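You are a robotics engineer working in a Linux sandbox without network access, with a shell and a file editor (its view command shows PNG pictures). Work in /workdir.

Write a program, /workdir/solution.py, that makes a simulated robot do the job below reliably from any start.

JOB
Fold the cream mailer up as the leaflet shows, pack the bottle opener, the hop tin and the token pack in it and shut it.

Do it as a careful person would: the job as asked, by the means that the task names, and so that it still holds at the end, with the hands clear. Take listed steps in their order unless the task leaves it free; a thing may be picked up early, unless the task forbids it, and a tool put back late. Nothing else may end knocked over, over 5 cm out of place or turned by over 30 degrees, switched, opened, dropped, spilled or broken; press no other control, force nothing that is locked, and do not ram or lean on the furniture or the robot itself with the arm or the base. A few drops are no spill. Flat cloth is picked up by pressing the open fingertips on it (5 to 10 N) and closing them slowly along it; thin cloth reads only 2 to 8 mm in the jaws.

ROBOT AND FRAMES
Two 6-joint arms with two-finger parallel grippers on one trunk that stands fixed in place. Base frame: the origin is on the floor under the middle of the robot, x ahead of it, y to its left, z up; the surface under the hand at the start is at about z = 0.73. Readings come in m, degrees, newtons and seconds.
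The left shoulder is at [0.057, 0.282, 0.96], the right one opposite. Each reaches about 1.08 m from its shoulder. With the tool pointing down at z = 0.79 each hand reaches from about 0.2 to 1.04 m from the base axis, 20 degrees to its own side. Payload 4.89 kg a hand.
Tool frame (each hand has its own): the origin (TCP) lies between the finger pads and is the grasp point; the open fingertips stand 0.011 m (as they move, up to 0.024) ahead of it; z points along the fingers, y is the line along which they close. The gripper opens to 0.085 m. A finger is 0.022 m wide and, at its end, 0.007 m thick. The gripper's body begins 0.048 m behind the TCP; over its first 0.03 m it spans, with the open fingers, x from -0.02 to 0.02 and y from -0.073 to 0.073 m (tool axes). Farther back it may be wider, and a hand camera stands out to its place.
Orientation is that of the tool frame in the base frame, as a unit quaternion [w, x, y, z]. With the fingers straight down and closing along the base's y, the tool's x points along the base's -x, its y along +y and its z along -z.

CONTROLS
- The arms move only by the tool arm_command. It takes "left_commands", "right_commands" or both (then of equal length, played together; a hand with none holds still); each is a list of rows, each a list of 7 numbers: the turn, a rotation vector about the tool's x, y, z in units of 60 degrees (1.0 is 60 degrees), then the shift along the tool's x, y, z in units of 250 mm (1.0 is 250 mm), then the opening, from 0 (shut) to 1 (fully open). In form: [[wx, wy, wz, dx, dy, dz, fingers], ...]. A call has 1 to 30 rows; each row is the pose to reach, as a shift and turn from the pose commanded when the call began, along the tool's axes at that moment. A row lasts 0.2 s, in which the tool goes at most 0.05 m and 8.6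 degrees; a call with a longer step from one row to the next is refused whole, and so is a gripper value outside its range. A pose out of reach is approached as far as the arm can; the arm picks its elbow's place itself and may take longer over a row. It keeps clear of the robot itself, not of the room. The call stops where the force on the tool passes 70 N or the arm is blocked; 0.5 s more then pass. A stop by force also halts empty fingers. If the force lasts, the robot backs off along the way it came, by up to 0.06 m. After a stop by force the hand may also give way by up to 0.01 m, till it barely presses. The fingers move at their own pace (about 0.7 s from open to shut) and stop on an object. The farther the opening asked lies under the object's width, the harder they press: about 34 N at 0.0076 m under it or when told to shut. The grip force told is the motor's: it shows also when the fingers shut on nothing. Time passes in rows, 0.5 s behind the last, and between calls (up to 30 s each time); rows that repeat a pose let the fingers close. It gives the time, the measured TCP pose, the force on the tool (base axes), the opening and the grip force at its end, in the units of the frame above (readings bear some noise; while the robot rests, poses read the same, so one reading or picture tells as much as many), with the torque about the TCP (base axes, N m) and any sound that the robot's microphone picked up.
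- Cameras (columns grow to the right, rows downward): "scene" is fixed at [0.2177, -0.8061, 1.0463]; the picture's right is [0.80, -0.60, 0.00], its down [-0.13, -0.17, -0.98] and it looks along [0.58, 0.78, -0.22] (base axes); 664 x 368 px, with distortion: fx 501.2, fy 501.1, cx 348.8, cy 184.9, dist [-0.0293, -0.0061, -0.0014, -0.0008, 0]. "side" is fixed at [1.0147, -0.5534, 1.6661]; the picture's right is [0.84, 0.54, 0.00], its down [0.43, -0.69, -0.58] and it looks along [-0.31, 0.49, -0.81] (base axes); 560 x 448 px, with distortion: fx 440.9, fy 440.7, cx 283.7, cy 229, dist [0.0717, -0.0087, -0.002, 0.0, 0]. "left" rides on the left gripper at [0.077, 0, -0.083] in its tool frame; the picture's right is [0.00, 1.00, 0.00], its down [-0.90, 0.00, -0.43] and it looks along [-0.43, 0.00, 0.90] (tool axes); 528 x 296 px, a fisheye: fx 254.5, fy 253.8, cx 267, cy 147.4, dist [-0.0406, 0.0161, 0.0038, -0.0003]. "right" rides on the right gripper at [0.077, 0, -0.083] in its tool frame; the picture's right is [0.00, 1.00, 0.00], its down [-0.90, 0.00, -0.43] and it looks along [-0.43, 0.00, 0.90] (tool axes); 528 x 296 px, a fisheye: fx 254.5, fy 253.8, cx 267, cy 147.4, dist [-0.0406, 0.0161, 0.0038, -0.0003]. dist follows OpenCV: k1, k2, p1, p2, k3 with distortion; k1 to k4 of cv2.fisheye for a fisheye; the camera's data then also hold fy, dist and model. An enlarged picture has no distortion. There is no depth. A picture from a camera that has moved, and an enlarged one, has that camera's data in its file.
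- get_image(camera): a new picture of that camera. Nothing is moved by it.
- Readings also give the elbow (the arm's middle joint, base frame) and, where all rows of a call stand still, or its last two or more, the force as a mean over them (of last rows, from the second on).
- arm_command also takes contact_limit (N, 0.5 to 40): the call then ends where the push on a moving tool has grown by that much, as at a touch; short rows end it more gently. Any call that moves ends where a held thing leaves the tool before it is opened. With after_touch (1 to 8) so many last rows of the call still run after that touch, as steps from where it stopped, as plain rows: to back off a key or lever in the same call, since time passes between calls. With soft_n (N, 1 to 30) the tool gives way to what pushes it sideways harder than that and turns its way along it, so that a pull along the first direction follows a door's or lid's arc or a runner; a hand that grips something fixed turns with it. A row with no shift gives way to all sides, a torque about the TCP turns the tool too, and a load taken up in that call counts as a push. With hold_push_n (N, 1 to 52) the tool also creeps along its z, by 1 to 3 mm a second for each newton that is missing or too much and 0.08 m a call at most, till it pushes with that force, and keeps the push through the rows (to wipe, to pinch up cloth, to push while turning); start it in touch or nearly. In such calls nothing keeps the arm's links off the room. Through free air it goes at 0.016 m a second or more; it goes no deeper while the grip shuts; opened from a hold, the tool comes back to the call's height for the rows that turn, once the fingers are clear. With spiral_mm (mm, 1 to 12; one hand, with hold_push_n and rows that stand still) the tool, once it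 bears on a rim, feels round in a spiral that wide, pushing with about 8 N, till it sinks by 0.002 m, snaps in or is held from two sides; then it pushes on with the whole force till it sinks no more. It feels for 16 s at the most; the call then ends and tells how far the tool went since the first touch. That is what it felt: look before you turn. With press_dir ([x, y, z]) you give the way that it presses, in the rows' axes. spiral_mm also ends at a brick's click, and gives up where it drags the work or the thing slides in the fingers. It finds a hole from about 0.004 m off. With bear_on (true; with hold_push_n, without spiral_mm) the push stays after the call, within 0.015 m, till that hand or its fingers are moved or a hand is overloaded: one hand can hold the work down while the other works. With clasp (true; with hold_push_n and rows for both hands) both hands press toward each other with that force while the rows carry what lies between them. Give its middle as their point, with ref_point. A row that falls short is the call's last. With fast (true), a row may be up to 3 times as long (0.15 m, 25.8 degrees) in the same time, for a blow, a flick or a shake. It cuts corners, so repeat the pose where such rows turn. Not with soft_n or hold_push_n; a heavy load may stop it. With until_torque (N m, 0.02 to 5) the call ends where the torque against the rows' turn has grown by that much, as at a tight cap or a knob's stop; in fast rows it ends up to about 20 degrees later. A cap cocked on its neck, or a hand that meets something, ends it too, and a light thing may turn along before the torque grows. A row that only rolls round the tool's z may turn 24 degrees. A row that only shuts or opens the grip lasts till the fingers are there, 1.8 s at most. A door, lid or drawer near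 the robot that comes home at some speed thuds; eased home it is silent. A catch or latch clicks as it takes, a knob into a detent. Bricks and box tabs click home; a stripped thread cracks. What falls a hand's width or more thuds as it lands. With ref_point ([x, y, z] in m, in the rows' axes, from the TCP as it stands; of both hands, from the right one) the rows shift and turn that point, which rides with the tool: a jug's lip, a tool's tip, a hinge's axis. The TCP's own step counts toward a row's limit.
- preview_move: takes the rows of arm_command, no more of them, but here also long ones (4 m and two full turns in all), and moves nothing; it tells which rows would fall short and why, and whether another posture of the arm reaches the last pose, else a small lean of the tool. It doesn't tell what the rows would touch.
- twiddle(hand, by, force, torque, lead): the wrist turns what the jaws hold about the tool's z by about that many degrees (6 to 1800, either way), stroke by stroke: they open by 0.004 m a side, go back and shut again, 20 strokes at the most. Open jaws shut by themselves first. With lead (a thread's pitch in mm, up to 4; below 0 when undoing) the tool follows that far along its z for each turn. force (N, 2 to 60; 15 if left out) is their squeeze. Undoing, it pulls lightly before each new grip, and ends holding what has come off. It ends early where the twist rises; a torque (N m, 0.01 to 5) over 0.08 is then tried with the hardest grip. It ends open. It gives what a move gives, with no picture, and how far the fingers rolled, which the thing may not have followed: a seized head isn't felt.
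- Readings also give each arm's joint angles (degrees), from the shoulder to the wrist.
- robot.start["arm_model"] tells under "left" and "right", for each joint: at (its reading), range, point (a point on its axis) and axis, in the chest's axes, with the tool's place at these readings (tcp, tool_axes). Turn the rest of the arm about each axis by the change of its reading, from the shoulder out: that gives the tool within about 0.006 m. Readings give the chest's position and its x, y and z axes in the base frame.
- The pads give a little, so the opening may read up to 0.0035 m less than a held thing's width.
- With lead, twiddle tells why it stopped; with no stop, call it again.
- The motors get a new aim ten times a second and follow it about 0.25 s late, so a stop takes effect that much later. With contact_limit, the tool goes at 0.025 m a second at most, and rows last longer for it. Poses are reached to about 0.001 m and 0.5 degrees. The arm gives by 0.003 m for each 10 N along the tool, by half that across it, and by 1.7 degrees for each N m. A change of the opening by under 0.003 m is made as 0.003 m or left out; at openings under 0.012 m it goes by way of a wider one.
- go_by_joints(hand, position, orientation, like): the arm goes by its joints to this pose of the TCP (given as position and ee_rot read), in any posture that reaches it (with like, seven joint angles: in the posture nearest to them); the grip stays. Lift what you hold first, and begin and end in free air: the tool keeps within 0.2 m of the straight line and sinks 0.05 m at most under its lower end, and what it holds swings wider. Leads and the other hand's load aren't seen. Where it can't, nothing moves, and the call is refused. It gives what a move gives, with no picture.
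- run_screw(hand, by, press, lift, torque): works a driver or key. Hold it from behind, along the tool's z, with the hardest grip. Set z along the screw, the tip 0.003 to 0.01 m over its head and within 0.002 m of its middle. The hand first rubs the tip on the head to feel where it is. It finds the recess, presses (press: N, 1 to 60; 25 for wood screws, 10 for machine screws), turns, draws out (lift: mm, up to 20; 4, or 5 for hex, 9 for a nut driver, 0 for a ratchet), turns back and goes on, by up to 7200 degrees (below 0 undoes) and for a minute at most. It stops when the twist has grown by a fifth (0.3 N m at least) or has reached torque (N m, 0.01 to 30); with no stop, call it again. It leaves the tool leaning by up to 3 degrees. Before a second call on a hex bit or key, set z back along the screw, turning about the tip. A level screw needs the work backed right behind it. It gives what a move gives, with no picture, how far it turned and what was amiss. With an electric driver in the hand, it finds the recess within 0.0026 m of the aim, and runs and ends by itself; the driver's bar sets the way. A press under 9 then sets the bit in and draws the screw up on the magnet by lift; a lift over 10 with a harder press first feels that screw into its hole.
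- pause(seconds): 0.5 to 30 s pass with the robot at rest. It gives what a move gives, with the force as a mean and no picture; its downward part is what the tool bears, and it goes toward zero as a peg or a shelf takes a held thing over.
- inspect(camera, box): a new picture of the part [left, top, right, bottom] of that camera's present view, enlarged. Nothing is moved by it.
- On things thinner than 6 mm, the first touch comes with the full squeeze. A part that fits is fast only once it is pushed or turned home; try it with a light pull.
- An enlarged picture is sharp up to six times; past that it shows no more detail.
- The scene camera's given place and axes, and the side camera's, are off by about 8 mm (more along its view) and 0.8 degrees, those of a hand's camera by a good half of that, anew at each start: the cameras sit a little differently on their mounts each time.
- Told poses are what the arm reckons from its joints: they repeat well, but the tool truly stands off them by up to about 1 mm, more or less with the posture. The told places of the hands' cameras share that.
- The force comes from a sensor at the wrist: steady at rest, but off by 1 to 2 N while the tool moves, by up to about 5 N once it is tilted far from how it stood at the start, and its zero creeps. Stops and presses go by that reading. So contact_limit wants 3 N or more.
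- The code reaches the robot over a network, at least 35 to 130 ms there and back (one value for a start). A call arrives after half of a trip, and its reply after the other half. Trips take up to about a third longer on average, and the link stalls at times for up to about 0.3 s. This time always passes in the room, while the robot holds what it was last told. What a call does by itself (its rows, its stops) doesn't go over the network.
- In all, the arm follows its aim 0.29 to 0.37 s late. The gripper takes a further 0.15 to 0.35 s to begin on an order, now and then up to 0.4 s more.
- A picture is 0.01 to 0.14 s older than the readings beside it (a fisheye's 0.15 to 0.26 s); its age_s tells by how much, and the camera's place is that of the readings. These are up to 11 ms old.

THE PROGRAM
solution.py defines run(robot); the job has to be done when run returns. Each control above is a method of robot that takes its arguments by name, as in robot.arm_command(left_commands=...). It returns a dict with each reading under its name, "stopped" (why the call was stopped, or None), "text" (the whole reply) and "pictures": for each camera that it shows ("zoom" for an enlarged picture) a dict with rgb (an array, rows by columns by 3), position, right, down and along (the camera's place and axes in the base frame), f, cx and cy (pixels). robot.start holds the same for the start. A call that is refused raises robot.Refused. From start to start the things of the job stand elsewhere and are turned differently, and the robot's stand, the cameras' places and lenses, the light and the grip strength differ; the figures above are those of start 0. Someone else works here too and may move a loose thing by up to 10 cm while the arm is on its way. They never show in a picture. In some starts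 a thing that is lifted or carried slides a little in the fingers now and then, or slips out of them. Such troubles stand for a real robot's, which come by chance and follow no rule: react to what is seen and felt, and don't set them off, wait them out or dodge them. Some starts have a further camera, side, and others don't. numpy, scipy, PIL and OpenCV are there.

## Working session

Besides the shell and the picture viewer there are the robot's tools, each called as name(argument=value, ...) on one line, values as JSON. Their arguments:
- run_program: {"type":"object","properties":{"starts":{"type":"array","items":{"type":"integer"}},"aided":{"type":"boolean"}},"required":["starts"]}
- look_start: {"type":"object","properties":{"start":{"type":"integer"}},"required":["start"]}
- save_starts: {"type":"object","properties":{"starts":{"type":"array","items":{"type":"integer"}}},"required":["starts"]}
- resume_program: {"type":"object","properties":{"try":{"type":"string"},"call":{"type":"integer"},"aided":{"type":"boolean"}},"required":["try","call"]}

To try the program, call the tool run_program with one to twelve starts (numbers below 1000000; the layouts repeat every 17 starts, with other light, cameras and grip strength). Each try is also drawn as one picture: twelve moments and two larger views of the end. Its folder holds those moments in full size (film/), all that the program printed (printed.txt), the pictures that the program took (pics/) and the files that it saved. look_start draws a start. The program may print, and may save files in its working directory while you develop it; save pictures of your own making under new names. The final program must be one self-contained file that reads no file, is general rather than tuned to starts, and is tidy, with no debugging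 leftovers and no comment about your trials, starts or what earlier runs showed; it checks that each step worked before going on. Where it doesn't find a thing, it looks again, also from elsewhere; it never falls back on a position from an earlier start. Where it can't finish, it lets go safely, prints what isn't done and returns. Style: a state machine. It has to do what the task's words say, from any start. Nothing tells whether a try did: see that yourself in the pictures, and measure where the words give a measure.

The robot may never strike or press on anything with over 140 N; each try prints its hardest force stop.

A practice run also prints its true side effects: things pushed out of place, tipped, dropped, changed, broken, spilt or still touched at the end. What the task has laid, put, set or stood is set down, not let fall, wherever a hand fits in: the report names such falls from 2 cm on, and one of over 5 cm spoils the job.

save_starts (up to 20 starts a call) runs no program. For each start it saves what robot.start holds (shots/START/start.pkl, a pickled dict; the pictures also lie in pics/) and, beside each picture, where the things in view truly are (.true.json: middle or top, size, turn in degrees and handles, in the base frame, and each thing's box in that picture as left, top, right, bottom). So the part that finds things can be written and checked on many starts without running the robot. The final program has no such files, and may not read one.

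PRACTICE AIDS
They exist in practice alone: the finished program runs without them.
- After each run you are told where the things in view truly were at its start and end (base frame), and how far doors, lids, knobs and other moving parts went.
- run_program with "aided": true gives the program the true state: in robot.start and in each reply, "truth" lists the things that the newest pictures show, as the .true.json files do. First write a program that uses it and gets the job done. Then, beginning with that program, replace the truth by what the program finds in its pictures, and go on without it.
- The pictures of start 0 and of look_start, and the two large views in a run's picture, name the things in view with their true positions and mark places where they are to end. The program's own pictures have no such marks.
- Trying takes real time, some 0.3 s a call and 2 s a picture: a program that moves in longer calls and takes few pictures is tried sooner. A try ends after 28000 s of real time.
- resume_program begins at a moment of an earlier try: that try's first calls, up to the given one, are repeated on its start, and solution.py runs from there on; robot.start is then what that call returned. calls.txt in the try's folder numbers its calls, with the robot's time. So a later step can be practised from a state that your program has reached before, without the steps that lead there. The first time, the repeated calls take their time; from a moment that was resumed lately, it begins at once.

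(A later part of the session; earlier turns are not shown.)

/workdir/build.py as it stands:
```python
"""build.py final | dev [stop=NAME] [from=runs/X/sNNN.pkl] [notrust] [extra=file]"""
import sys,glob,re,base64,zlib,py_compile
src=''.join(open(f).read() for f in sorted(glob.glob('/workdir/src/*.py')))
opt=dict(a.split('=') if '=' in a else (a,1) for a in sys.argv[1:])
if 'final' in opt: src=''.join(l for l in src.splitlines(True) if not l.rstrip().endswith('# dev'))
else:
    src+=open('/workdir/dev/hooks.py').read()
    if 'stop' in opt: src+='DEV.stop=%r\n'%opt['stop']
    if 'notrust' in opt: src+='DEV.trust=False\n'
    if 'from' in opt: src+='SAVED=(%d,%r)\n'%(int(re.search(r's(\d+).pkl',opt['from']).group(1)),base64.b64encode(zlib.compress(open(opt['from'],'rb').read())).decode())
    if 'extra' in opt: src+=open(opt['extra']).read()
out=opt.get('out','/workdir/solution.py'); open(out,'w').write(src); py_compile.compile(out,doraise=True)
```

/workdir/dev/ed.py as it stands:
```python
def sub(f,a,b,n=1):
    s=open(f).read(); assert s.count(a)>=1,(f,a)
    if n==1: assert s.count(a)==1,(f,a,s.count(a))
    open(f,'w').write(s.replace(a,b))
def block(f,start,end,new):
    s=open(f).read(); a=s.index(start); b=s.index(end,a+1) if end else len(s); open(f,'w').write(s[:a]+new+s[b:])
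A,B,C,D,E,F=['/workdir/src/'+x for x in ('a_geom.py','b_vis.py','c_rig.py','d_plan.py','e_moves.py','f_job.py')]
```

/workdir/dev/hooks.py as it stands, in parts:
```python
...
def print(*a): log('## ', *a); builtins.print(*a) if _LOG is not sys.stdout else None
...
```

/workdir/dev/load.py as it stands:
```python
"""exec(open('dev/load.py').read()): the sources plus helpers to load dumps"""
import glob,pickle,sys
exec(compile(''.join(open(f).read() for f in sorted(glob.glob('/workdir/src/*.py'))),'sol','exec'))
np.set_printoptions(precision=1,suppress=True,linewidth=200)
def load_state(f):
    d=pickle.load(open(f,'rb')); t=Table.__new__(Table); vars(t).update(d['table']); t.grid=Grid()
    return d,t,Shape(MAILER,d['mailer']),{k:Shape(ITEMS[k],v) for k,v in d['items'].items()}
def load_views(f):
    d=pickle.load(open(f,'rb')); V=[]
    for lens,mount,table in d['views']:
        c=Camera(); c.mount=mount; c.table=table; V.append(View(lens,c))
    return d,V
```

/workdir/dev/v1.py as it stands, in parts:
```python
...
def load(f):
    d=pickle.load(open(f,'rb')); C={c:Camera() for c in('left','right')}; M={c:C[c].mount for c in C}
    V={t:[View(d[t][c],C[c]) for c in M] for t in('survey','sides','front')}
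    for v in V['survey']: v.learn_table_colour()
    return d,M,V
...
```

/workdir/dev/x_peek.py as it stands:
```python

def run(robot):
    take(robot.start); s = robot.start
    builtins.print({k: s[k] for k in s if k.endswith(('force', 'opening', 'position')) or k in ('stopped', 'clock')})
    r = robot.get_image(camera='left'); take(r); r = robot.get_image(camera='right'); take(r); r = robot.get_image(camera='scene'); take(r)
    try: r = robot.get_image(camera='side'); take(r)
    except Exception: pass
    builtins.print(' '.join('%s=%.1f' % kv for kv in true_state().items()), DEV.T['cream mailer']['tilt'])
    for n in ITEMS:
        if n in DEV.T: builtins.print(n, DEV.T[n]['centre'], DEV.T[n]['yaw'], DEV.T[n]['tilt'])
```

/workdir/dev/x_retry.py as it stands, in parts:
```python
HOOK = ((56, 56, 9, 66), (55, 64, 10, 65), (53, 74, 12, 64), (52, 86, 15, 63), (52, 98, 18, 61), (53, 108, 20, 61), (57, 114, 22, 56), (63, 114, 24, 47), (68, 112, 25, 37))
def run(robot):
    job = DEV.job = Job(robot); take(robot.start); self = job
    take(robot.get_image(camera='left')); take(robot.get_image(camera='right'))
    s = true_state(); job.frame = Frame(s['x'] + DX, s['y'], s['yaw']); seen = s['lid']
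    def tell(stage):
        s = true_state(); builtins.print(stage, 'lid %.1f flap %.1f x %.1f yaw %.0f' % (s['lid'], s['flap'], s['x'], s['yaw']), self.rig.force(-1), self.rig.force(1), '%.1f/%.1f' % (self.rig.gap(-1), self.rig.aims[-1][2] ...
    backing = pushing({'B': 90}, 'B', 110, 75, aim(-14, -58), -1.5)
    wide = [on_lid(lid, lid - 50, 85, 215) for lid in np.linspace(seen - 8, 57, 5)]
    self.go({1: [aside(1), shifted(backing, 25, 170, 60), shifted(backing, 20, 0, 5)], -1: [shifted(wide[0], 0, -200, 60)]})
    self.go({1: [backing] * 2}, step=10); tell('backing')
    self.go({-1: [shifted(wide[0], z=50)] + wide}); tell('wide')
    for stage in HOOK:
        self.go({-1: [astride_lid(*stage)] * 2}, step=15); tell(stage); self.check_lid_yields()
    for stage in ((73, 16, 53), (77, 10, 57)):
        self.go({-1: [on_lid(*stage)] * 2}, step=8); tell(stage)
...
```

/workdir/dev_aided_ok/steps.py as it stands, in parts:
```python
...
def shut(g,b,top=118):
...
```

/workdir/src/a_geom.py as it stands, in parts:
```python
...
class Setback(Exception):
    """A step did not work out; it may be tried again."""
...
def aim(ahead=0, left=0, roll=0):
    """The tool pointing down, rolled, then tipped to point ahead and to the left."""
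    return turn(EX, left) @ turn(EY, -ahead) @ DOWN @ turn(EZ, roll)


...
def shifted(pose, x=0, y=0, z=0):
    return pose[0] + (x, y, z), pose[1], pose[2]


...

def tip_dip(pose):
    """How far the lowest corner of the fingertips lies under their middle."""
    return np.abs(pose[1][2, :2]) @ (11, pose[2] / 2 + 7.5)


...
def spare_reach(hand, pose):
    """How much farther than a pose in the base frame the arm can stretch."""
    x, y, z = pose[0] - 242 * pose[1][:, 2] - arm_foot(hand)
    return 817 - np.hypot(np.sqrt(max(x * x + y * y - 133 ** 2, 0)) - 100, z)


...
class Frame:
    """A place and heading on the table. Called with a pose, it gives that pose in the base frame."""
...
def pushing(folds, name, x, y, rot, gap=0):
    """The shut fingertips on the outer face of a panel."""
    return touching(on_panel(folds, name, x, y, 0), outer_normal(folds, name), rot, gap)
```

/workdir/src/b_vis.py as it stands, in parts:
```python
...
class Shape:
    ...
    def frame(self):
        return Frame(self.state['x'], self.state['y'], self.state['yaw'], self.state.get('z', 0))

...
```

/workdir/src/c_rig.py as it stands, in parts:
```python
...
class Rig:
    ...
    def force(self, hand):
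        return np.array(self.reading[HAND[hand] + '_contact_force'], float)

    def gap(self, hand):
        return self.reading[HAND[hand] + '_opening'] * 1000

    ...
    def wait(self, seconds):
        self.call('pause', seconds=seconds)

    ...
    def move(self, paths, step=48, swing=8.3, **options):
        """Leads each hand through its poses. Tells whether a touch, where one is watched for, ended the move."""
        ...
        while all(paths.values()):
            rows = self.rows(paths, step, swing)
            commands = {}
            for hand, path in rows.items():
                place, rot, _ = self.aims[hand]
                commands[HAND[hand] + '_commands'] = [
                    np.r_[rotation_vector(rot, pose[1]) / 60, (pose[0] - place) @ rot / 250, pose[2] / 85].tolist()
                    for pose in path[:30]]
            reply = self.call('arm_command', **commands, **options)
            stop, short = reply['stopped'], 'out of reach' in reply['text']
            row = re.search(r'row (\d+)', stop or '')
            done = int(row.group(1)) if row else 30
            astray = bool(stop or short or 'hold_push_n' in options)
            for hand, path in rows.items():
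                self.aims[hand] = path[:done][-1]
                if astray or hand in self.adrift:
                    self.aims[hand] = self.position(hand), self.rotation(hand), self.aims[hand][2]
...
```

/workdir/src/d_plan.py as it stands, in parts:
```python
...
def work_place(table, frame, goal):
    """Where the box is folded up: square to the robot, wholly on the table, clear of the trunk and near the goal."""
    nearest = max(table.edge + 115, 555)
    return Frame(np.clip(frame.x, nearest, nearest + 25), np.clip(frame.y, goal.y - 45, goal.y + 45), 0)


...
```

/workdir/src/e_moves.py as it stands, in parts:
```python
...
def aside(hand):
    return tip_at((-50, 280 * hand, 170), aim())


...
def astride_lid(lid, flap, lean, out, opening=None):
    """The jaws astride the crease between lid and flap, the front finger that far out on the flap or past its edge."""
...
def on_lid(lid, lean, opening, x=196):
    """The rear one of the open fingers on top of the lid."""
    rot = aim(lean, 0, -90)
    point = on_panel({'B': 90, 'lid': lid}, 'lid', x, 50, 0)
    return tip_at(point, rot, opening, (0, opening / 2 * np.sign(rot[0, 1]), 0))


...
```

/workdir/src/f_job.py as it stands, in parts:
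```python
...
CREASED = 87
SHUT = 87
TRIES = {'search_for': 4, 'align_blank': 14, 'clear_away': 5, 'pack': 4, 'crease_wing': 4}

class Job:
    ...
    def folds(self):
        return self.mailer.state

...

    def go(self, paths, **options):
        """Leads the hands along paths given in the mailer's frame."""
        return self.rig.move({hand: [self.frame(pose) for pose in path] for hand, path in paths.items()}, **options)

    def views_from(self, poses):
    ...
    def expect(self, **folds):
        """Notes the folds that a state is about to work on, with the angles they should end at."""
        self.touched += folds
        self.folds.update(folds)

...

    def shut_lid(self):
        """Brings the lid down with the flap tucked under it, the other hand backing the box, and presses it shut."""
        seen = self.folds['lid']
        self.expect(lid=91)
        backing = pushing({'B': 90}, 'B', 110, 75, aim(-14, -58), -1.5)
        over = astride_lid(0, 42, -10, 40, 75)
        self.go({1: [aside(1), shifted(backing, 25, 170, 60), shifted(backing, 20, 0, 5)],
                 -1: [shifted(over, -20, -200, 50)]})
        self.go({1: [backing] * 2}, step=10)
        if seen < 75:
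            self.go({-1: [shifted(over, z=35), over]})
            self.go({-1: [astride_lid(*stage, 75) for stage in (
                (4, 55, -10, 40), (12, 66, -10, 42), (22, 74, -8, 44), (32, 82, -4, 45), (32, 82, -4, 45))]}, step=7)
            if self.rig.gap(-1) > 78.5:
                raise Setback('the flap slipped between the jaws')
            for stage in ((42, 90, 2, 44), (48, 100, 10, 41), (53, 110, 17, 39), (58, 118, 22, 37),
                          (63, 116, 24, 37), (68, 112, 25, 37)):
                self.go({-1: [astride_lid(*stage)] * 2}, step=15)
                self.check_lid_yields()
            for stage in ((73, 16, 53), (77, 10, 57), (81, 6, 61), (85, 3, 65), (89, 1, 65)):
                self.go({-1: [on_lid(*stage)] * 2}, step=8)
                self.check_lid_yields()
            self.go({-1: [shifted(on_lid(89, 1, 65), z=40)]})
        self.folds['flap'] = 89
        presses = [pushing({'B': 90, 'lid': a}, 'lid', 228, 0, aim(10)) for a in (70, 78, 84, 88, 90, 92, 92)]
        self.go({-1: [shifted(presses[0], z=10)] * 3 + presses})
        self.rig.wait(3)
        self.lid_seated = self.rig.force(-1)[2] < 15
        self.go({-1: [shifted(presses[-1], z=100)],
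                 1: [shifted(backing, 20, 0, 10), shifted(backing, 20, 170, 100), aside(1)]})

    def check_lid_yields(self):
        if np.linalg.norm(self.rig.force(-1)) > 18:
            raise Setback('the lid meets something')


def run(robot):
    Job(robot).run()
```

resume_program(try="062_start509", call=294, aided=true)

```text
start 509: the program ran to its end; ended at 580 s after 16 calls; force stops 0; side effects: gift lid is still touched; picture: runs/073_start509/film.png
truly, at the start (base frame, m): cream mailer middle [0.673, 0.059, 0.731], turned -61.0 degrees; bottle opener middle [0.698, 0.429, 0.739], turned -13.0 degrees; cream mailer inside top [0.677, 0.061, 0.733], turned -61.0 degrees; hop tin middle [0.848, 0.42, 0.739], turned -122.0 degrees; token pack middle [0.704, -0.313, 0.739], turned 86.0 degrees; cream mailer right front ear middle [0.654, -0.097, 0.731], turned to -0.0 degrees (shut 90.0, open 0.0); cream mailer front wall middle [0.592, 0.014, 0.731], turned to 0.0 degrees (shut 90.0, open 0.0); cream mailer left inner wall middle [0.575, 0.238, 0.731], turned to 0.0 degrees (shut 90.0, open 0.0); cream mailer right outer wall middle [0.738, -0.059, 0.731], turned to 0.0 degrees (shut 90.0, open 0.0); cream mailer right wall top middle [0.755, -0.09, 0.731], turned to 0.0 degrees (shut 90.0, open 0.0); cream mailer left wall top middle [0.592, 0.208, 0.731], turned to 0.0 degrees (shut 90.0, open 0.0); cream mailer right inner wall middle [0.771, -0.12, 0.731], turned to 0.0 degrees (shut 90.0, open 0.0); cream mailer left outer wall middle [0.608, 0.177, 0.731], turned to 0.0 degrees (shut 90.0, open 0.0); cream mailer left back ear middle [0.692, 0.215, 0.731], turned to 0.0 degrees (shut 90.0, open 0.0); cream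 mailer left front ear middle [0.532, 0.127, 0.731], turned to -0.0 degrees (shut 90.0, open 0.0); cream mailer left lid wing middle [0.78, 0.249, 0.731], turned to 0.0 degrees (shut 90.0, open 0.0)
truly, at the end (base frame, m): cream mailer middle [0.615, -0.01, 0.731], turned -89.0 degrees; bottle opener middle [0.652, -0.008, 0.742], turned -88.0 degrees; cream mailer inside top [0.619, -0.01, 0.733], turned -89.0 degrees; hop tin middle [0.592, 0.05, 0.742], turned -115.0 degrees; token pack middle [0.598, -0.039, 0.742], turned 91.0 degrees; cream mailer tuck flap middle [0.559, -0.012, 0.798], turned to 101.4 degrees (shut 90.0, open 0.0); cream mailer left lid wing middle [0.609, 0.081, 0.788], turned to 91.3 degrees (shut 90.0, open 0.0); cream mailer lid middle [0.618, -0.01, 0.81], turned to 74.3 degrees (shut 90.0, open 0.0); cream mailer left wall top middle [0.613, 0.09, 0.795], turned to 83.5 degrees (shut 90.0, open 0.0); cream mailer front wall middle [0.554, -0.012, 0.763], turned to 90.3 degrees (shut 90.0, open 0.0); cream mailer left outer wall middle [0.613, 0.093, 0.763], turned to 89.6 degrees (shut 90.0, open 0.0); cream mailer back wall middle [0.676, -0.009, 0.763], turned to 90.6 degrees (shut 90.0, open 0.0); cream mailer right lid wing middle [0.613, -0.102, 0.788], turned to 91.9 degrees (shut 90.0, open 0.0); cream mailer right wall top middle [0.617, -0.111, 0.795], turned to 85.7 degrees (shut 90.0, open 0.0); cream mailer right inner wall middle [0.617, -0.107, 0.764], turned to 93.7 degrees (shut 90.0, open 0.0); cream mailer right front ear middle [0.583, -0.111, 0.762], turned to 89.5 degrees (shut 90.0, open 0.0)
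truly, parts that move: cream mailer right front ear turns from 90 (shut) to 0 (open) degrees: -0 at the start, -0 to 89.5 on the way, 89.5 at the end; cream mailer front wall turns from 90 (shut) to 0 (open) degrees: 0 at the start, 0 to 91.1 on the way, 90.3 at the end; cream mailer left inner wall turns from 90 (shut) to 0 (open) degrees: 0 at the start, 0 to 0 on the way, 0 at the end; cream mailer right outer wall turns from 90 (shut) to 0 (open) degrees: 0 at the start, 0 to 89.6 on the way, 89.6 at the end; cream mailer right wall top turns from 90 (shut) to 0 (open) degrees: 0 at the start, 0 to 85.7 on the way, 85.7 at the end; cream mailer left wall top turns from 90 (shut) to 0 (open) degrees: 0 at the start, 0 to 83.5 on the way, 83.5 at the end; cream mailer right inner wall turns from 90 (shut) to 0 (open) degrees: 0 at the start, 0 to 93.7 on the way, 93.7 at the end; cream mailer left outer wall turns from 90 (shut) to 0 (open) degrees: 0 at the start, 0 to 89.6 on the way, 89.6 at the end
backing lid 53.3 flap 48.8 x 613.5 yaw 1 [-1.1 -0.1  0.4] [ 0.4 -0.6 -1.1] 85.1/85.0
wide lid 57.6 flap 56.5 x 613.5 yaw 1 [-0.4 -0.1 -0.1] [ 0.5 -0.5 -1.3] 85.1/85.0
(56, 56, 9, 66) lid 57.1 flap 63.0 x 614.5 yaw 1 [-0.5  0.5  0.3] [ 0.5 -0.3 -1.2] 80.3/79.8
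(55, 64, 10, 65) lid 57.4 flap 69.1 x 615.5 yaw 1 [-1.4  0.6 -0.2] [ 0.4 -0.4 -1.3] 80.3/81.5
(53, 74, 12, 64) lid 57.0 flap 74.2 x 616.5 yaw 1 [-2.   0.4 -0.4] [ 1.2 -0.7 -1.3] 80.3/79.9
(52, 86, 15, 63) lid 56.6 flap 87.2 x 616.5 yaw 1 [-2.6 -0.8  0. ] [ 1.7 -0.4 -1. ] 77.7/77.2
(52, 98, 18, 61) lid 56.4 flap 99.3 x 616.5 yaw 1 [-3.1 -0.7 -0.2] [ 1.9 -0.4 -1. ] 73.3/72.6
(53, 108, 20, 61) lid 58.2 flap 109.1 x 617.5 yaw 1 [-3.3 -0.3 -0.5] [ 3.  -0.2 -0.9] 70.3/69.3
(57, 114, 22, 56) lid 60.5 flap 114.9 x 617.5 yaw 1 [-3.2 -0.8 -0.1] [ 2.9  0.3 -0.9] 65.9/65.0
(63, 114, 24, 47) lid 61.4 flap 115.4 x 617.5 yaw 1 [-2.8  0.7 -0.6] [ 2.9  0.3 -0.8] 58.5/58.0
(68, 112, 25, 37) lid 62.8 flap 120.6 x 613.5 yaw 1 [ 0.5  0.5 -0.5] [ 0.3 -0.2 -1.2] 51.1/49.7
(73, 16, 53) lid 68.8 flap 108.3 x 614.5 yaw 1 [-1.4  0.4  0. ] [ 0.6 -0.3 -1.3] 54.0/53.0
(77, 10, 57) lid 74.3 flap 101.4 x 615.5 yaw 1 [ 0.1  0.5 -0.2] [ 0.4 -0.4 -1.3] 57.0/57.0
```

```bash
cd /workdir; sed -i 's/^DX = 4/DX = -4/' dev/x_retry.py; python3 build.py dev notrust extra=dev/x_retry.py
```

```text
(no output)
```

resume_program(try="062_start509", call=294, aided=true)

```text
start 509: the program ran to its end; ended at 582 s after 16 calls; force stops 0; side effects: gift lid is still touched; picture: runs/074_start509/film.png
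truly, at the start (base frame, m): cream mailer middle [0.673, 0.059, 0.731], turned -61.0 degrees; bottle opener middle [0.698, 0.429, 0.739], turned -13.0 degrees; cream mailer inside top [0.677, 0.061, 0.733], turned -61.0 degrees; hop tin middle [0.848, 0.42, 0.739], turned -122.0 degrees; token pack middle [0.704, -0.313, 0.739], turned 86.0 degrees; cream mailer right front ear middle [0.654, -0.097, 0.731], turned to -0.0 degrees (shut 90.0, open 0.0); cream mailer front wall middle [0.592, 0.014, 0.731], turned to 0.0 degrees (shut 90.0, open 0.0); cream mailer left inner wall middle [0.575, 0.238, 0.731], turned to 0.0 degrees (shut 90.0, open 0.0); cream mailer right outer wall middle [0.738, -0.059, 0.731], turned to 0.0 degrees (shut 90.0, open 0.0); cream mailer right wall top middle [0.755, -0.09, 0.731], turned to 0.0 degrees (shut 90.0, open 0.0); cream mailer left wall top middle [0.592, 0.208, 0.731], turned to 0.0 degrees (shut 90.0, open 0.0); cream mailer right inner wall middle [0.771, -0.12, 0.731], turned to 0.0 degrees (shut 90.0, open 0.0); cream mailer left outer wall middle [0.608, 0.177, 0.731], turned to 0.0 degrees (shut 90.0, open 0.0); cream mailer left back ear middle [0.692, 0.215, 0.731], turned to 0.0 degrees (shut 90.0, open 0.0); cream mailer left front ear middle [0.532, 0.127, 0.731], turned to -0.0 degrees (shut 90.0, open 0.0); cream mailer left lid wing middle [0.78, 0.249, 0.731], turned to 0.0 degrees (shut 90.0, open 0.0)
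truly, at the end (base frame, m): cream mailer middle [0.605, -0.011, 0.731], turned -89.0 degrees; bottle opener middle [0.644, -0.009, 0.742], turned -89.0 degrees; cream mailer inside top [0.609, -0.011, 0.733], turned -89.0 degrees; hop tin middle [0.584, 0.05, 0.742], turned -116.0 degrees; token pack middle [0.589, -0.04, 0.742], turned 91.0 degrees; cream mailer tuck flap middle [0.549, -0.012, 0.797], turned to 101.3 degrees (shut 90.0, open 0.0); cream mailer left lid wing middle [0.6, 0.08, 0.788], turned to 91.3 degrees (shut 90.0, open 0.0); cream mailer lid middle [0.608, -0.011, 0.81], turned to 74.4 degrees (shut 90.0, open 0.0); cream mailer left wall top middle [0.603, 0.089, 0.795], turned to 83.6 degrees (shut 90.0, open 0.0); cream mailer front wall middle [0.544, -0.012, 0.763], turned to 90.2 degrees (shut 90.0, open 0.0); cream mailer left outer wall middle [0.603, 0.092, 0.763], turned to 89.6 degrees (shut 90.0, open 0.0); cream mailer back wall middle [0.667, -0.01, 0.763], turned to 90.6 degrees (shut 90.0, open 0.0); cream mailer right lid wing middle [0.603, -0.102, 0.788], turned to 91.9 degrees (shut 90.0, open 0.0); cream mailer right wall top middle [0.607, -0.111, 0.795], turned to 85.7 degrees (shut 90.0, open 0.0); cream mailer right inner wall middle [0.607, -0.108, 0.764], turned to 93.7 degrees (shut 90.0, open 0.0); cream mailer right front ear middle [0.573, -0.112, 0.762], turned to 89.5 degrees (shut 90.0, open 0.0)
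truly, parts that move: cream mailer right front ear turns from 90 (shut) to 0 (open) degrees: -0 at the start, -0 to 89.5 on the way, 89.5 at the end; cream mailer front wall turns from 90 (shut) to 0 (open) degrees: 0 at the start, 0 to 91.1 on the way, 90.2 at the end; cream mailer left inner wall turns from 90 (shut) to 0 (open) degrees: 0 at the start, 0 to 0 on the way, 0 at the end; cream mailer right outer wall turns from 90 (shut) to 0 (open) degrees: 0 at the start, 0 to 89.6 on the way, 89.6 at the end; cream mailer right wall top turns from 90 (shut) to 0 (open) degrees: 0 at the start, 0 to 85.7 on the way, 85.7 at the end; cream mailer left wall top turns from 90 (shut) to 0 (open) degrees: 0 at the start, 0 to 83.6 on the way, 83.6 at the end; cream mailer right inner wall turns from 90 (shut) to 0 (open) degrees: 0 at the start, 0 to 93.7 on the way, 93.7 at the end; cream mailer left outer wall turns from 90 (shut) to 0 (open) degrees: 0 at the start, 0 to 89.6 on the way, 89.6 at the end
backing lid 53.0 flap 48.9 x 611.5 yaw 2 [-1.  -0.1  0.2] [ 0.7 -0.7 -1.1] 85.1/85.0
wide lid 54.9 flap 50.8 x 611.5 yaw 2 [-0.6 -0.1 -0.4] [ 0.4 -0.3 -1. ] 85.1/85.0
(56, 56, 9, 66) lid 53.9 flap 53.9 x 611.5 yaw 2 [-0.1  0.1  0. ] [ 1.3 -0.2 -0.6] 80.7/79.8
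(55, 64, 10, 65) lid 53.1 flap 60.6 x 611.5 yaw 2 [-3.6  1.6  2.5] [ 2.9 -0.6 -1. ] 81.8/81.5
(53, 74, 12, 64) lid 51.1 flap 69.1 x 611.5 yaw 3 [-3.1  1.   1. ] [ 3.  -0.6 -0.9] 81.0/79.9
(52, 86, 15, 63) lid 49.5 flap 80.6 x 611.5 yaw 3 [-3.6 -0.6  3. ] [ 3.2 -0.8 -1. ] 78.8/77.2
(52, 98, 18, 61) lid 48.6 flap 90.3 x 611.5 yaw 3 [-3.9 -1.   5.1] [ 3.9 -0.6 -1. ] 75.1/72.6
(53, 108, 20, 61) lid 48.3 flap 101.1 x 611.5 yaw 3 [-3.6  1.6  4.8] [ 4.3  0.9 -1.3] 72.2/69.3
(57, 114, 22, 56) lid 48.6 flap 105.2 x 611.5 yaw 3 [-1.9  1.3  7.6] [ 1.6 -0.4 -1.3] 69.6/65.0
(63, 114, 24, 47) lid 60.0 flap 115.6 x 609.5 yaw 2 [-0.6  1.3 -0.7] [ 0.7 -0.1 -1.1] 59.2/58.0
(68, 112, 25, 37) lid 63.0 flap 121.1 x 604.5 yaw 2 [ 0.6  2.3 -0.3] [ 0.7 -0.2 -1.3] 50.3/49.7
(73, 16, 53) lid 68.8 flap 108.4 x 605.5 yaw 1 [-0.2  0.8  0.6] [ 0.5 -0.2 -1.1] 54.4/53.0
(77, 10, 57) lid 74.4 flap 101.3 x 605.5 yaw 1 [ 0.  -0.1  1.7] [ 0.7 -0.2 -1.2] 57.7/57.0
```

```bash
cd /workdir; cat > /tmp/e.py <<'E'
exec(open('/workdir/dev/ed.py').read())
s=open(F).read(); a=s.index('    def shut_lid(self):'); b=s.index('def run(robot):')
s=s[:a]+'''    def shut_lid(self):
        """Brings the lid down with the flap tucked under it, the other hand backing the box, and presses it shut."""
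        seen = self.folds['lid']
        self.expect(lid=91, flap=89)
        self.touched.remove('flap')
        backing = pushing({'B': 90}, 'B', 110, 75, aim(-14, -58), -1.5)
        self.go({1: [aside(1), shifted(backing, 25, 170, 60), shifted(backing, 20, 0, 5)],
                 -1: [shifted(astride_lid(0, 42, -10, 40, 75), -20, -200, 50)]})
        self.go({1: [backing] * 2}, step=10)
        if seen < TUCKED:
            self.tuck_flap(seen)
        presses = [pushing({'B': 90, 'lid': a}, 'lid', 228, 0, aim(10)) for a in (66, 78, 84, 88, 90, 92, 92)]
        self.go({-1: [shifted(presses[0], z=10)] * 3 + presses})
        self.rig.wait(3)
        self.lid_seated = self.rig.force(-1)[2] < 15
        self.go({-1: [shifted(presses[-1], z=100)],
                 1: [shifted(backing, 20, 0, 10), shifted(backing, 20, 170, 100), aside(1)]})

    def tuck_flap(self, seen):
        """Bends the flap under between the jaws while they lower the lid; a sagging lid's flap is led by its edge."""
        if seen < 10:
            lead = [astride_lid(*stage, 75) for stage in (
                (0, 42, -10, 40), (4, 55, -10, 40), (12, 66, -10, 42), (22, 74, -8, 44), *[(32, 82, -4, 45)] * 2)]
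            stages = (42, 90, 2, 44), (48, 100, 10, 41), (53, 110, 17, 39), (58, 118, 22, 37), (63, 116, 24, 37)
        else:
            lead = [on_lid(lid, max(lid - 50, -15), 85, 215) for lid in np.linspace(seen - 10, 57, 6)]
            stages = ((56, 56, 9, 66), (55, 64, 10, 65), (53, 74, 12, 64), (52, 86, 15, 63), (52, 98, 18, 61),
                      (54, 108, 20, 61), (58, 114, 22, 56), (63, 114, 24, 47))
        self.go({-1: [shifted(lead[0], z=35), lead[0]]})
        self.go({-1: lead[1:]}, step=7)
        if self.rig.gap(-1) > lead[-1][2] + 3.5:
            raise Setback('the flap slipped between the jaws')
        lowering = [on_lid(*stage) for stage in ((73, 16, 53), (77, 10, 57), (81, 6, 61), (85, 3, 65), (89, 1, 65))]
        for pose in [astride_lid(*stage) for stage in (*stages, (68, 112, 25, 37))] + lowering:
            self.go({-1: [pose] * 2}, step=15)
            if np.linalg.norm(self.rig.force(-1)) > 18:
                raise Setback('the lid meets something')
        self.go({-1: [shifted(lowering[-1], z=40)]})


'''+s[b:]
s=s.replace("""        self.expect(lid=91, flap=89)
        self.touched.remove('flap')
""","""        self.expect(lid=91)
""").replace("SHUT = 87\n","TUCKED = 66\nSHUT = 87\n")
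open(F,'w').write(s)
sub(D,'''    nearest = max(table.edge + 115, 555)
    return Frame(np.clip(frame.x, nearest, nearest + 25),''','''    nearest = max(np.clip(table.edge + 115, 555, 640), table.edge + 80)
    return Frame(np.clip(frame.x, nearest, nearest + 15),''')
E
python3 /tmp/e.py; python3 - <<'E'
exec(open('/workdir/dev/load.py').read())
backing = pushing({'B': 90}, 'B', 110, 75, aim(-14, -58), -1.5)
for x in (570,615,658):
  for y in (-150,-80,0,50,100,150):
    f=Frame(x,y,0)
    print(x,y,[round(spare_reach(h,f(p))) for h,p in ((-1,shifted(astride_lid(0,42,-10,40,75),z=35)),(-1,shifted(on_lid(5,-15,85,215),z=35)),(1,shifted(backing,20,0,5)),(1,shifted(backing,25,170,60)))])
E
grep -h "shut_lid:" runs/0{40,58,59,60,63}_*/log.txt | grep "lid=8[0-9] flap=9[12]" | awk -F'|' '{print $3}' | tr -d '\n'
```

```text
570 -150 [165, 220, 206, 250]
570 -80 [133, 186, 231, 258]
570 0 [91, 140, 250, 257]
570 50 [61, 109, 258, 252]
570 100 [30, 76, 262, 243]
570 150 [-2, 42, 262, 231]
615 -150 [127, 182, 164, 205]
615 -80 [97, 149, 187, 212]
615 0 [56, 106, 206, 212]
615 50 [28, 76, 213, 207]
615 100 [-2, 44, 216, 199]
615 150 [-34, 11, 217, 187]
658 -150 [91, 145, 123, 162]
658 -80 [61, 114, 145, 168]
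658 0 [22, 72, 163, 168]
658 50 [-5, 43, 169, 163]
658 100 [-34, 13, 173, 156]
658 150 [-64, -19, 173, 145]
 608,-90,1,0 t0  661,-18,1,1 t0  555,-41,1,1 t0  570,28,1,1 t0  560,6,1,1 t0  614,2,1,1 t0  556,-71,1,2 t0  611,1,1,1 t0  569,-2,1,0 t0  562,35,1,1 t0  620,-50,1,1 t0  558,35,1,1 t0  560,-5,1,1 t0  612,-3,1,1 t0  609,52,1,2 t0  579,-10,1,1 t0  617,0,1,1 t0  616,-50,1,1 t0  563,-85,1,1 t0  578,2,1,0 t0  567,38,1,1 t0  575,-3,1,1 t0  608,-4,1,1 t0  565,-36,1,1 t0  568,-57,1,1 t0  618,-74,1,1 t0  611,-4,1,1 t0 
```

```bash
cd /workdir; cat > /tmp/e.py <<'E'
exec(open('/workdir/dev/ed.py').read())
sub(A,'''def tip_dip(pose):''','''def mirrored(pose, side):
    """The pose itself for side +1, its mirror image for side -1."""
    flip = np.diag([1, side, 1])
    return flip @ pose[0], flip @ pose[1] @ flip, pose[2]


def tip_dip(pose):''')
sub(F,'''    def go(self, paths, **options):
        """Leads the hands along paths given in the mailer's frame."""
        return self.rig.move({hand: [self.frame(pose) for pose in path] for hand, path in paths.items()}, **options)
''','''    def go(self, paths, side=1, **options):
        """Leads the hands along paths given in the mailer's frame; with side -1, left and right change places."""
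        return self.rig.move({hand * side: [self.frame(mirrored(pose, side)) for pose in path]
                              for hand, path in paths.items()}, **options)
''')
s=open(F).read(); a=s.index('    def shut_lid(self):'); b=s.index('def run(robot):')
s=s[:a]+'''    def shut_lid(self):
        """Brings the lid down with the flap tucked under it, the farther hand backing the box, and presses it shut."""
        seen, backer = self.folds['lid'], 1 if self.frame.y < 0 else -1
        self.expect(lid=91)
        backing = pushing({'B': 90}, 'B', 110, 75, aim(-14, -58), -1.5)
        self.go({1: [aside(1), shifted(backing, 25, 170, 60), shifted(backing, 20, 0, 5)],
                 -1: [shifted(astride_lid(0, 42, -10, 40, 75), -20, -200, 50)]}, backer)
        self.go({1: [backing] * 2}, backer, step=10)
        if seen < TUCKED:
            self.tuck_flap(seen, backer)
        presses = [pushing({'B': 90, 'lid': a}, 'lid', 228, 0, aim(10)) for a in (66, 78, 84, 88, 90, 92, 92)]
        self.go({-1: [shifted(presses[0], z=10)] * 3 + presses}, backer)
        self.rig.wait(3)
        self.lid_seated = self.rig.force(-backer)[2] < 15
        self.go({-1: [shifted(presses[-1], z=100)],
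                 1: [shifted(backing, 20, 0, 10), shifted(backing, 20, 170, 100), aside(1)]}, backer)

    def tuck_flap(self, seen, backer):
        """Bends the flap under between the jaws while they lower the lid; a sagging lid's flap is led by its edge."""
        if seen < 10:
            lead = [astride_lid(*stage, 75) for stage in (
                (0, 42, -10, 40), (4, 55, -10, 40), (12, 66, -10, 42), (22, 74, -8, 44), *[(32, 82, -4, 45)] * 2)]
            stages = (42, 90, 2, 44), (48, 100, 10, 41), (53, 110, 17, 39), (58, 118, 22, 37), (63, 116, 24, 37)
        else:
            lead = [on_lid(lid, max(lid - 50, -15), 85, 215) for lid in np.linspace(seen - 10, 57, 6)]
            stages = ((56, 56, 9, 66), (55, 64, 10, 65), (53, 74, 12, 64), (52, 86, 15, 63), (52, 98, 18, 61),
                      (54, 108, 20, 61), (58, 114, 22, 56), (63, 114, 24, 47))
        self.go({-1: [shifted(lead[0], z=35), lead[0]]}, backer)
        self.go({-1: lead[1:]}, backer, step=7)
        if self.rig.gap(-backer) > lead[-1][2] + 3.5:
            raise Setback('the flap slipped between the jaws')
        lowering = [on_lid(*stage) for stage in ((73, 16, 53), (77, 10, 57), (81, 6, 61), (85, 3, 65), (89, 1, 65))]
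        for pose in [astride_lid(*stage) for stage in (*stages, (68, 112, 25, 37))] + lowering:
            self.go({-1: [pose] * 2}, backer, step=15)
            if np.linalg.norm(self.rig.force(-backer)) > 18:
                raise Setback('the lid meets something')
        self.go({-1: [shifted(lowering[-1], z=40)]}, backer)


'''+s[b:]
open(F,'w').write(s)
E
python3 /tmp/e.py; cat runs/062_start497/printed.txt; sed -n 100,150p runs/062_start497/calls.txt | tr '\n' ';' | sed 's/arm_command/a/g'; echo; grep -n "=== " runs/063_start497/log.txt | head -12; awk '/=== .* roll_side_wall \(1,\)/{f=1} f{print} /=== .* roll_side_wall \(-1,\)/{exit}' runs/063_start497/log.txt | cut -c1-170; python3 build.py dev notrust extra=dev/x_peek.py
```

```text
roll_side_wall [1]: the tabs did not click home
roll_side_wall [1]: the inner wall jams
roll_side_wall [1]: the inner wall jams
Not done: folding the mailer, packing the bottle opener, packing the hop tin, packing the token pack, shutting the lid
100 199.9 s a;101 201.7 s a;102 203.8 s a;103 207.7 s a;104 211.2 s pause;105 213.1 s a;106 217.6 s a;107 221.1 s pause;108 223.0 s a;109 225.2 s a;110 226.5 s a;111 227.6 s a;112 231.0 s a;113 231.1 s get_image;114 231.2 s get_image;115 236.2 s a;116 238.1 s a;117 238.9 s a;118 241.0 s a;119 244.8 s a;120 248.4 s pause;121 250.3 s a;122 254.7 s a;123 258.3 s pause;124 261.0 s a;125 263.9 s a;126 265.2 s a;127 266.4 s a;128 269.8 s a;129 269.9 s get_image;130 270.0 s get_image;131 275.1 s a;132 276.8 s a;133 277.6 s a;134 280.7 s a;135 281.9 s a;136 283.4 s a;137 284.8 s a;138 286.1 s a;139 287.4 s a;140 290.0 s a;141 292.5 s a;142 293.7 s a;143 295.4 s a;144 296.5 s a;145 298.1 s a;146 303.8 s a;147 304.8 s a;148 306.5 s a;149 308.8 s a;150 310.4 s a;
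1:=== 0 survey ()
11:=== 12 clear_away ('token pack',)
27:=== 26 align_blank ()
40:=== 39 align_blank ()
53:=== 52 align_blank ()
65:=== 64 raise_front_wall ()
76:=== 75 raise_back_wall ()
98:=== 97 fold_ears (-1,)
115:=== 113 fold_ears (1,)
131:=== 129 roll_side_wall (1,)
157:=== 155 roll_side_wall (-1,)
181:=== 179 pack ('bottle opener',)
=== 129 roll_side_wall (1,)
130 t271 pinch:1281 |  | 667,6,1,0 t0 | L0,0,0 R0,0,0 o0.0/42.3 
131 t273 pinch:1282 |  | 671,6,2,1 t0 | L0,0,0 R0,0,0 o0.0/2.9 
132 t274 slide_box:1290 | F=88 | 671,6,2,0 t0 | L0,0,0 R0,0,0 o0.0/2.9 
133 t276 straighten_back_wall:1380 | B=90 | 671,6,2,0 t0 | L-1,1,-3 R0,0,0 o0.0/2.9 
134 t278 straighten_back_wall:1381 | B=89 | 671,5,2,0 t0 | L-1,1,-3 R0,0,0 o0.0/2.9 
135 t279 roll_side_wall:1332 |  | 671,6,2,0 t0 | L-1,1,-3 R0,0,0 o0.0/2.9 
136 t281 roll_side_wall:1333 | F=77 B=87 oR=3 | 670,5,19,0 t7 | L-1,1,-4 R0,0,0 o0.0/2.9 
137 t282 roll_side_wall:1334 |  | 670,5,19,0 t7 | L-1,1,-4 R0,0,0 o0.0/2.9 
138 t283 roll_side_wall:1335 | F=89 oL=10 tL=5 iL=5 oR=1 | 671,5,2,0 t0 | L-1,2,-4 R0,0,0 o0.0/2.9 
139 t286 roll_side_wall:1338 | eFL=90 eBL=90 oL=90 tL=16 iL=13 | 671,5,2,0 t0 | L-1,3,-3 R0,-2,0 o0.0/2.9 
140 t288 roll_side_wall:1341 | B=85 tL=96 iL=16 | 671,5,2,0 t0 | L0,0,1 R0,0,0 o60.0/2.9 
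141 t289 squeeze_side:1366 | tL=98 iL=35 | 671,6,1,0 t0 | L0,0,2 R0,0,2 o46.1/2.9 
142 t291 squeeze_side:1366 | iL=49 | 671,6,2,0 t0 | L0,-1,1 R0,1,0 o36.5/2.9 
143 t292 squeeze_side:1366 | iL=61 | 671,6,1,0 t0 | L-1,-3,9 R0,0,-1 o26.1/2.9 
144 t294 squeeze_side:1366 | tL=74 iL=98 | 671,8,2,0 t0 | L-2,-2,9 R0,0,3 o15.9/2.9 
145 t295 squeeze_side:1369 | tL=71 iL=109 | 671,6,2,0 t0 | L-1,0,13 R1,2,0 o9.3/2.9 
146 t296 roll_side_wall:1345 |  | 671,6,2,0 t0 | L-5,2,24 R2,2,-1 o9.3/2.9 
147 t298 roll_side_wall:1346 | tL=78 iL=102 | 671,6,2,0 t0 | L0,0,0 R0,0,0 o29.9/2.9 
148 t300 roll_side_wall:1348 | tL=80 iL=99 | 671,6,2,0 t0 | L0,0,0 R0,0,1 o0.0/2.9 
149 t301 roll_side_wall:1350 | tL=87 iL=92 | 671,6,2,0 t0 | L-3,0,15 R1,0,0 o0.0/2.9 click, click
150 t304 roll_side_wall:1358 | B=88 | 671,6,2,0 t0 | L0,0,0 R0,0,0 o0.0/2.9 
151 t305 release_box:1299 |  | 671,6,1,0 t0 | L0,0,0 R0,0,0 o0.0/29.9 
152 t306 release_box:1300 |  | 671,6,1,0 t0 | L0,0,0 R0,0,0 o0.0/29.9 
153 t309 look:1078 |  | 671,6,1,0 t0 | L0,0,-1 R0,0,0 o0.0/0.0 
TRACK 0.61 (0.6s)  err 2.6 -0.1 0.5 F=89-0 B=88+0
=== 155 roll_side_wall (-1,)
```

resume_program(try="062_start497", call=141, aided=true)

```text
start 497: the program ran to its end; ended at 293 s after 4 calls; force stops 0; side effects: gift front is still touched; gift left inner is still touched; picture: runs/075_start497/film.png
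truly, at the start (base frame, m): cream mailer middle [0.79, 0.267, 0.731], turned 152.0 degrees; bottle opener middle [0.807, 0.57, 0.739], turned -4.0 degrees; cream mailer inside top [0.788, 0.263, 0.733], turned 152.0 degrees; hop tin middle [0.845, 0.477, 0.739], turned 173.0 degrees; token pack middle [0.887, -0.203, 0.739], turned 37.0 degrees; cream mailer tuck flap middle [0.664, 0.025, 0.731], turned to -0.0 degrees (shut 90.0, open 0.0); cream mailer right lid wing middle [0.601, 0.156, 0.731], turned to 0.0 degrees (shut 90.0, open 0.0); cream mailer lid middle [0.704, 0.103, 0.731], turned to -0.0 degrees (shut 90.0, open 0.0); cream mailer right inner wall middle [0.609, 0.361, 0.731], turned to 0.0 degrees (shut 90.0, open 0.0); cream mailer right wall top middle [0.639, 0.345, 0.731], turned to 0.0 degrees (shut 90.0, open 0.0); cream mailer right front ear middle [0.719, 0.407, 0.731], turned to -0.0 degrees (shut 90.0, open 0.0); cream mailer right outer wall middle [0.67, 0.329, 0.731], turned to 0.0 degrees (shut 90.0, open 0.0); cream mailer left lid wing middle [0.806, 0.049, 0.731], turned to 0.0 degrees (shut 90.0, open 0.0); cream mailer right back ear middle [0.634, 0.244, 0.731], turned to 0.0 degrees (shut 90.0, open 0.0); cream mailer back wall middle [0.746, 0.184, 0.731], turned to -0.0 degrees (shut 90.0, open 0.0); cream mailer front wall middle [0.832, 0.349, 0.731], turned to 0.0 degrees (shut 90.0, open 0.0)
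truly, at the end (base frame, m): cream mailer middle [0.671, 0.007, 0.732], turned -90.0 degrees; bottle opener middle [0.807, 0.57, 0.739], turned -4.0 degrees; cream mailer inside top [0.675, 0.007, 0.733], turned -90.0 degrees; hop tin middle [0.845, 0.477, 0.739], turned 173.0 degrees; token pack middle [0.885, -0.353, 0.739], turned 37.0 degrees; cream mailer left inner wall middle [0.671, 0.075, 0.781], turned to 26.5 degrees (shut 90.0, open 0.0); cream mailer left wall top middle [0.671, 0.107, 0.795], turned to 88.4 degrees (shut 90.0, open 0.0); cream mailer left outer wall middle [0.671, 0.11, 0.763], turned to 90.3 degrees (shut 90.0, open 0.0); cream mailer left front ear middle [0.637, 0.107, 0.762], turned to 89.8 degrees (shut 90.0, open 0.0); cream mailer front wall middle [0.609, 0.007, 0.763], turned to 88.8 degrees (shut 90.0, open 0.0); cream mailer right front ear middle [0.636, -0.096, 0.762], turned to 82.5 degrees (shut 90.0, open 0.0); cream mailer left lid wing middle [0.745, 0.122, 0.855], turned to 1.0 degrees (shut 90.0, open 0.0); cream mailer back wall middle [0.736, 0.007, 0.763], turned to 84.2 degrees (shut 90.0, open 0.0); cream mailer right back ear middle [0.708, -0.097, 0.764], turned to 80.8 degrees (shut 90.0, open 0.0); cream mailer right outer wall middle [0.671, -0.128, 0.732], turned to 0.7 degrees (shut 90.0, open 0.0); cream mailer lid middle [0.745, 0.007, 0.854], turned to 0.3 degrees (shut 90.0, open 0.0)
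truly, parts that move: cream mailer tuck flap turns from 90 (shut) to 0 (open) degrees: -0 at the start, -0 to 0.7 on the way, 0.6 at the end; cream mailer right lid wing turns from 90 (shut) to 0 (open) degrees: 0 at the start, 0 to 0 on the way, 0 at the end; cream mailer lid turns from 90 (shut) to 0 (open) degrees: -0 at the start, -0.1 to 7.7 on the way, 0.3 at the end; cream mailer right inner wall turns from 90 (shut) to 0 (open) degrees: 0 at the start, 0 to 0.2 on the way, 0.2 at the end; cream mailer right wall top turns from 90 (shut) to 0 (open) degrees: 0 at the start, 0 to 1.2 on the way, 1.1 at the end; cream mailer right front ear turns from 90 (shut) to 0 (open) degrees: -0 at the start, -13.6 to 145.1 on the way, 82.5 at the end; cream mailer right outer wall turns from 90 (shut) to 0 (open) degrees: 0 at the start, 0 to 3.5 on the way, 0.7 at the end; cream mailer left lid wing turns from 90 (shut) to 0 (open) degrees: 0 at the start, 0 to 1 on the way, 1 at the end
{'stopped': None, 'clock': 292.5, 'left_position': [0.6606, 0.0909, 0.7861], 'left_contact_force': [0.1, 0.4, 1.3], 'left_opening': 0.06, 'left_grasp_force': 0.8, 'right_position': [0.6087, -0.0363, 0.7849], 'right_contact_force': [0.1, 0.5, -1.0], 'right_opening': 0.0029, 'right_grasp_force': 39.0, 'chest position': [0.0, -0.0, 0.96]}
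F=88.8 B=84.2 lid=0.3 eFL=89.8 eBL=89.9 oL=90.3 tL=88.4 iL=26.5 wL=1.0 eFR=82.5 eBR=80.8 oR=0.7 x=671.5 y=7.5 yaw=0.0 0
bottle opener [0.807, 0.57, 0.739] -4.0 0
hop tin [0.845, 0.477, 0.739] 173.0 0
token pack [0.885, -0.353, 0.739] 37.0 0
```

resume_program(try="062_start497", call=146, aided=true)

```text
start 497: the program ran to its end; ended at 304 s after 4 calls; force stops 0; side effects: gift front is still touched; gift left side is still touched; gift left inner is still touched; picture: runs/076_start497/film.png
truly, at the start (base frame, m): cream mailer middle [0.79, 0.267, 0.731], turned 152.0 degrees; bottle opener middle [0.807, 0.57, 0.739], turned -4.0 degrees; cream mailer inside top [0.788, 0.263, 0.733], turned 152.0 degrees; hop tin middle [0.845, 0.477, 0.739], turned 173.0 degrees; token pack middle [0.887, -0.203, 0.739], turned 37.0 degrees; cream mailer tuck flap middle [0.664, 0.025, 0.731], turned to -0.0 degrees (shut 90.0, open 0.0); cream mailer right lid wing middle [0.601, 0.156, 0.731], turned to 0.0 degrees (shut 90.0, open 0.0); cream mailer lid middle [0.704, 0.103, 0.731], turned to -0.0 degrees (shut 90.0, open 0.0); cream mailer right inner wall middle [0.609, 0.361, 0.731], turned to 0.0 degrees (shut 90.0, open 0.0); cream mailer right wall top middle [0.639, 0.345, 0.731], turned to 0.0 degrees (shut 90.0, open 0.0); cream mailer right front ear middle [0.719, 0.407, 0.731], turned to -0.0 degrees (shut 90.0, open 0.0); cream mailer right outer wall middle [0.67, 0.329, 0.731], turned to 0.0 degrees (shut 90.0, open 0.0); cream mailer left lid wing middle [0.806, 0.049, 0.731], turned to 0.0 degrees (shut 90.0, open 0.0); cream mailer right back ear middle [0.634, 0.244, 0.731], turned to 0.0 degrees (shut 90.0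, open 0.0); cream mailer back wall middle [0.746, 0.184, 0.731], turned to -0.0 degrees (shut 90.0, open 0.0); cream mailer front wall middle [0.832, 0.349, 0.731], turned to 0.0 degrees (shut 90.0, open 0.0)
truly, at the end (base frame, m): cream mailer middle [0.671, 0.008, 0.732], turned -90.0 degrees; bottle opener middle [0.807, 0.57, 0.739], turned -4.0 degrees; cream mailer inside top [0.675, 0.008, 0.733], turned -90.0 degrees; hop tin middle [0.845, 0.477, 0.739], turned 173.0 degrees; token pack middle [0.885, -0.353, 0.739], turned 37.0 degrees; cream mailer left inner wall middle [0.671, 0.105, 0.766], turned to 110.0 degrees (shut 90.0, open 0.0); cream mailer left outer wall middle [0.671, 0.111, 0.763], turned to 90.0 degrees (shut 90.0, open 0.0); cream mailer left front ear middle [0.636, 0.108, 0.762], turned to 89.6 degrees (shut 90.0, open 0.0); cream mailer left wall top middle [0.671, 0.108, 0.796], turned to 70.0 degrees (shut 90.0, open 0.0); cream mailer left back ear middle [0.708, 0.108, 0.764], turned to 89.6 degrees (shut 90.0, open 0.0); cream mailer front wall middle [0.609, 0.008, 0.763], turned to 88.8 degrees (shut 90.0, open 0.0); cream mailer right front ear middle [0.636, -0.096, 0.763], turned to 82.4 degrees (shut 90.0, open 0.0); cream mailer right back ear middle [0.708, -0.096, 0.764], turned to 80.8 degrees (shut 90.0, open 0.0); cream mailer left lid wing middle [0.742, 0.124, 0.855], turned to 1.0 degrees (shut 90.0, open 0.0); cream mailer right outer wall middle [0.671, -0.127, 0.732], turned to 0.5 degrees (shut 90.0, open 0.0); cream mailer back wall middle [0.735, 0.008, 0.763], turned to 85.1 degrees (shut 90.0, open 0.0)
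truly, parts that move: cream mailer tuck flap turns from 90 (shut) to 0 (open) degrees: -0 at the start, -0 to -0 on the way, -0 at the end; cream mailer right lid wing turns from 90 (shut) to 0 (open) degrees: 0 at the start, 0 to 0 on the way, 0 at the end; cream mailer lid turns from 90 (shut) to 0 (open) degrees: -0 at the start, -0 to -0 on the way, -0 at the end; cream mailer right inner wall turns from 90 (shut) to 0 (open) degrees: 0 at the start, 0 to 0 on the way, 0 at the end; cream mailer right wall top turns from 90 (shut) to 0 (open) degrees: 0 at the start, 0 to 0 on the way, 0 at the end; cream mailer right front ear turns from 90 (shut) to 0 (open) degrees: -0 at the start, -0 to 82.5 on the way, 82.4 at the end; cream mailer right outer wall turns from 90 (shut) to 0 (open) degrees: 0 at the start, 0 to 0.7 on the way, 0.5 at the end; cream mailer left lid wing turns from 90 (shut) to 0 (open) degrees: 0 at the start, 0 to 1 on the way, 1 at the end
{'stopped': None, 'clock': 303.8, 'left_position': [0.6607, 0.1085, 0.7692], 'left_contact_force': [-0.8, -0.8, 7.4], 'left_mean force': [-0.9, -0.8, 7.33], 'left_opening': 0.0093, 'left_grasp_force': 23.4, 'right_position': [0.6091, -0.0361, 0.7849], 'right_contact_force': [0.6, 1.7, -0.5], 'right_mean force': [0.37, 1.67, -0.48], 'right_opening': 0.0029, 'right_grasp_force': 39.0, 'chest position': [-0.0001, -0.0, 0.96]}
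F=88.8 B=85.1 eFL=89.6 eBL=89.6 oL=90.0 tL=70.0 iL=110.1 wL=1.0 eFR=82.4 eBR=80.8 oR=0.5 x=671.5 y=8.5 yaw=0.0 0
bottle opener [0.807, 0.57, 0.739] -4.0 0
hop tin [0.845, 0.477, 0.739] 173.0 0
token pack [0.885, -0.353, 0.739] 37.0 0
```

```bash
cd /workdir; sed -n 146,165p runs/062_start497/calls.txt | tr '\n' ';' | sed 's/arm_command/a/g'
```

```text
146 303.8 s a;147 304.8 s a;148 306.5 s a;149 308.8 s a;150 310.4 s a;151 311.7 s a;152 313.0 s a;153 314.3 s a;154 317.8 s a;155 317.9 s get_image;156 318.0 s get_image;157 323.3 s a;158 325.0 s a;159 325.9 s a;160 328.9 s a;161 330.2 s a;162 331.6 s a;163 333.1 s a;164 334.1 s a;165 335.4 s a;
```

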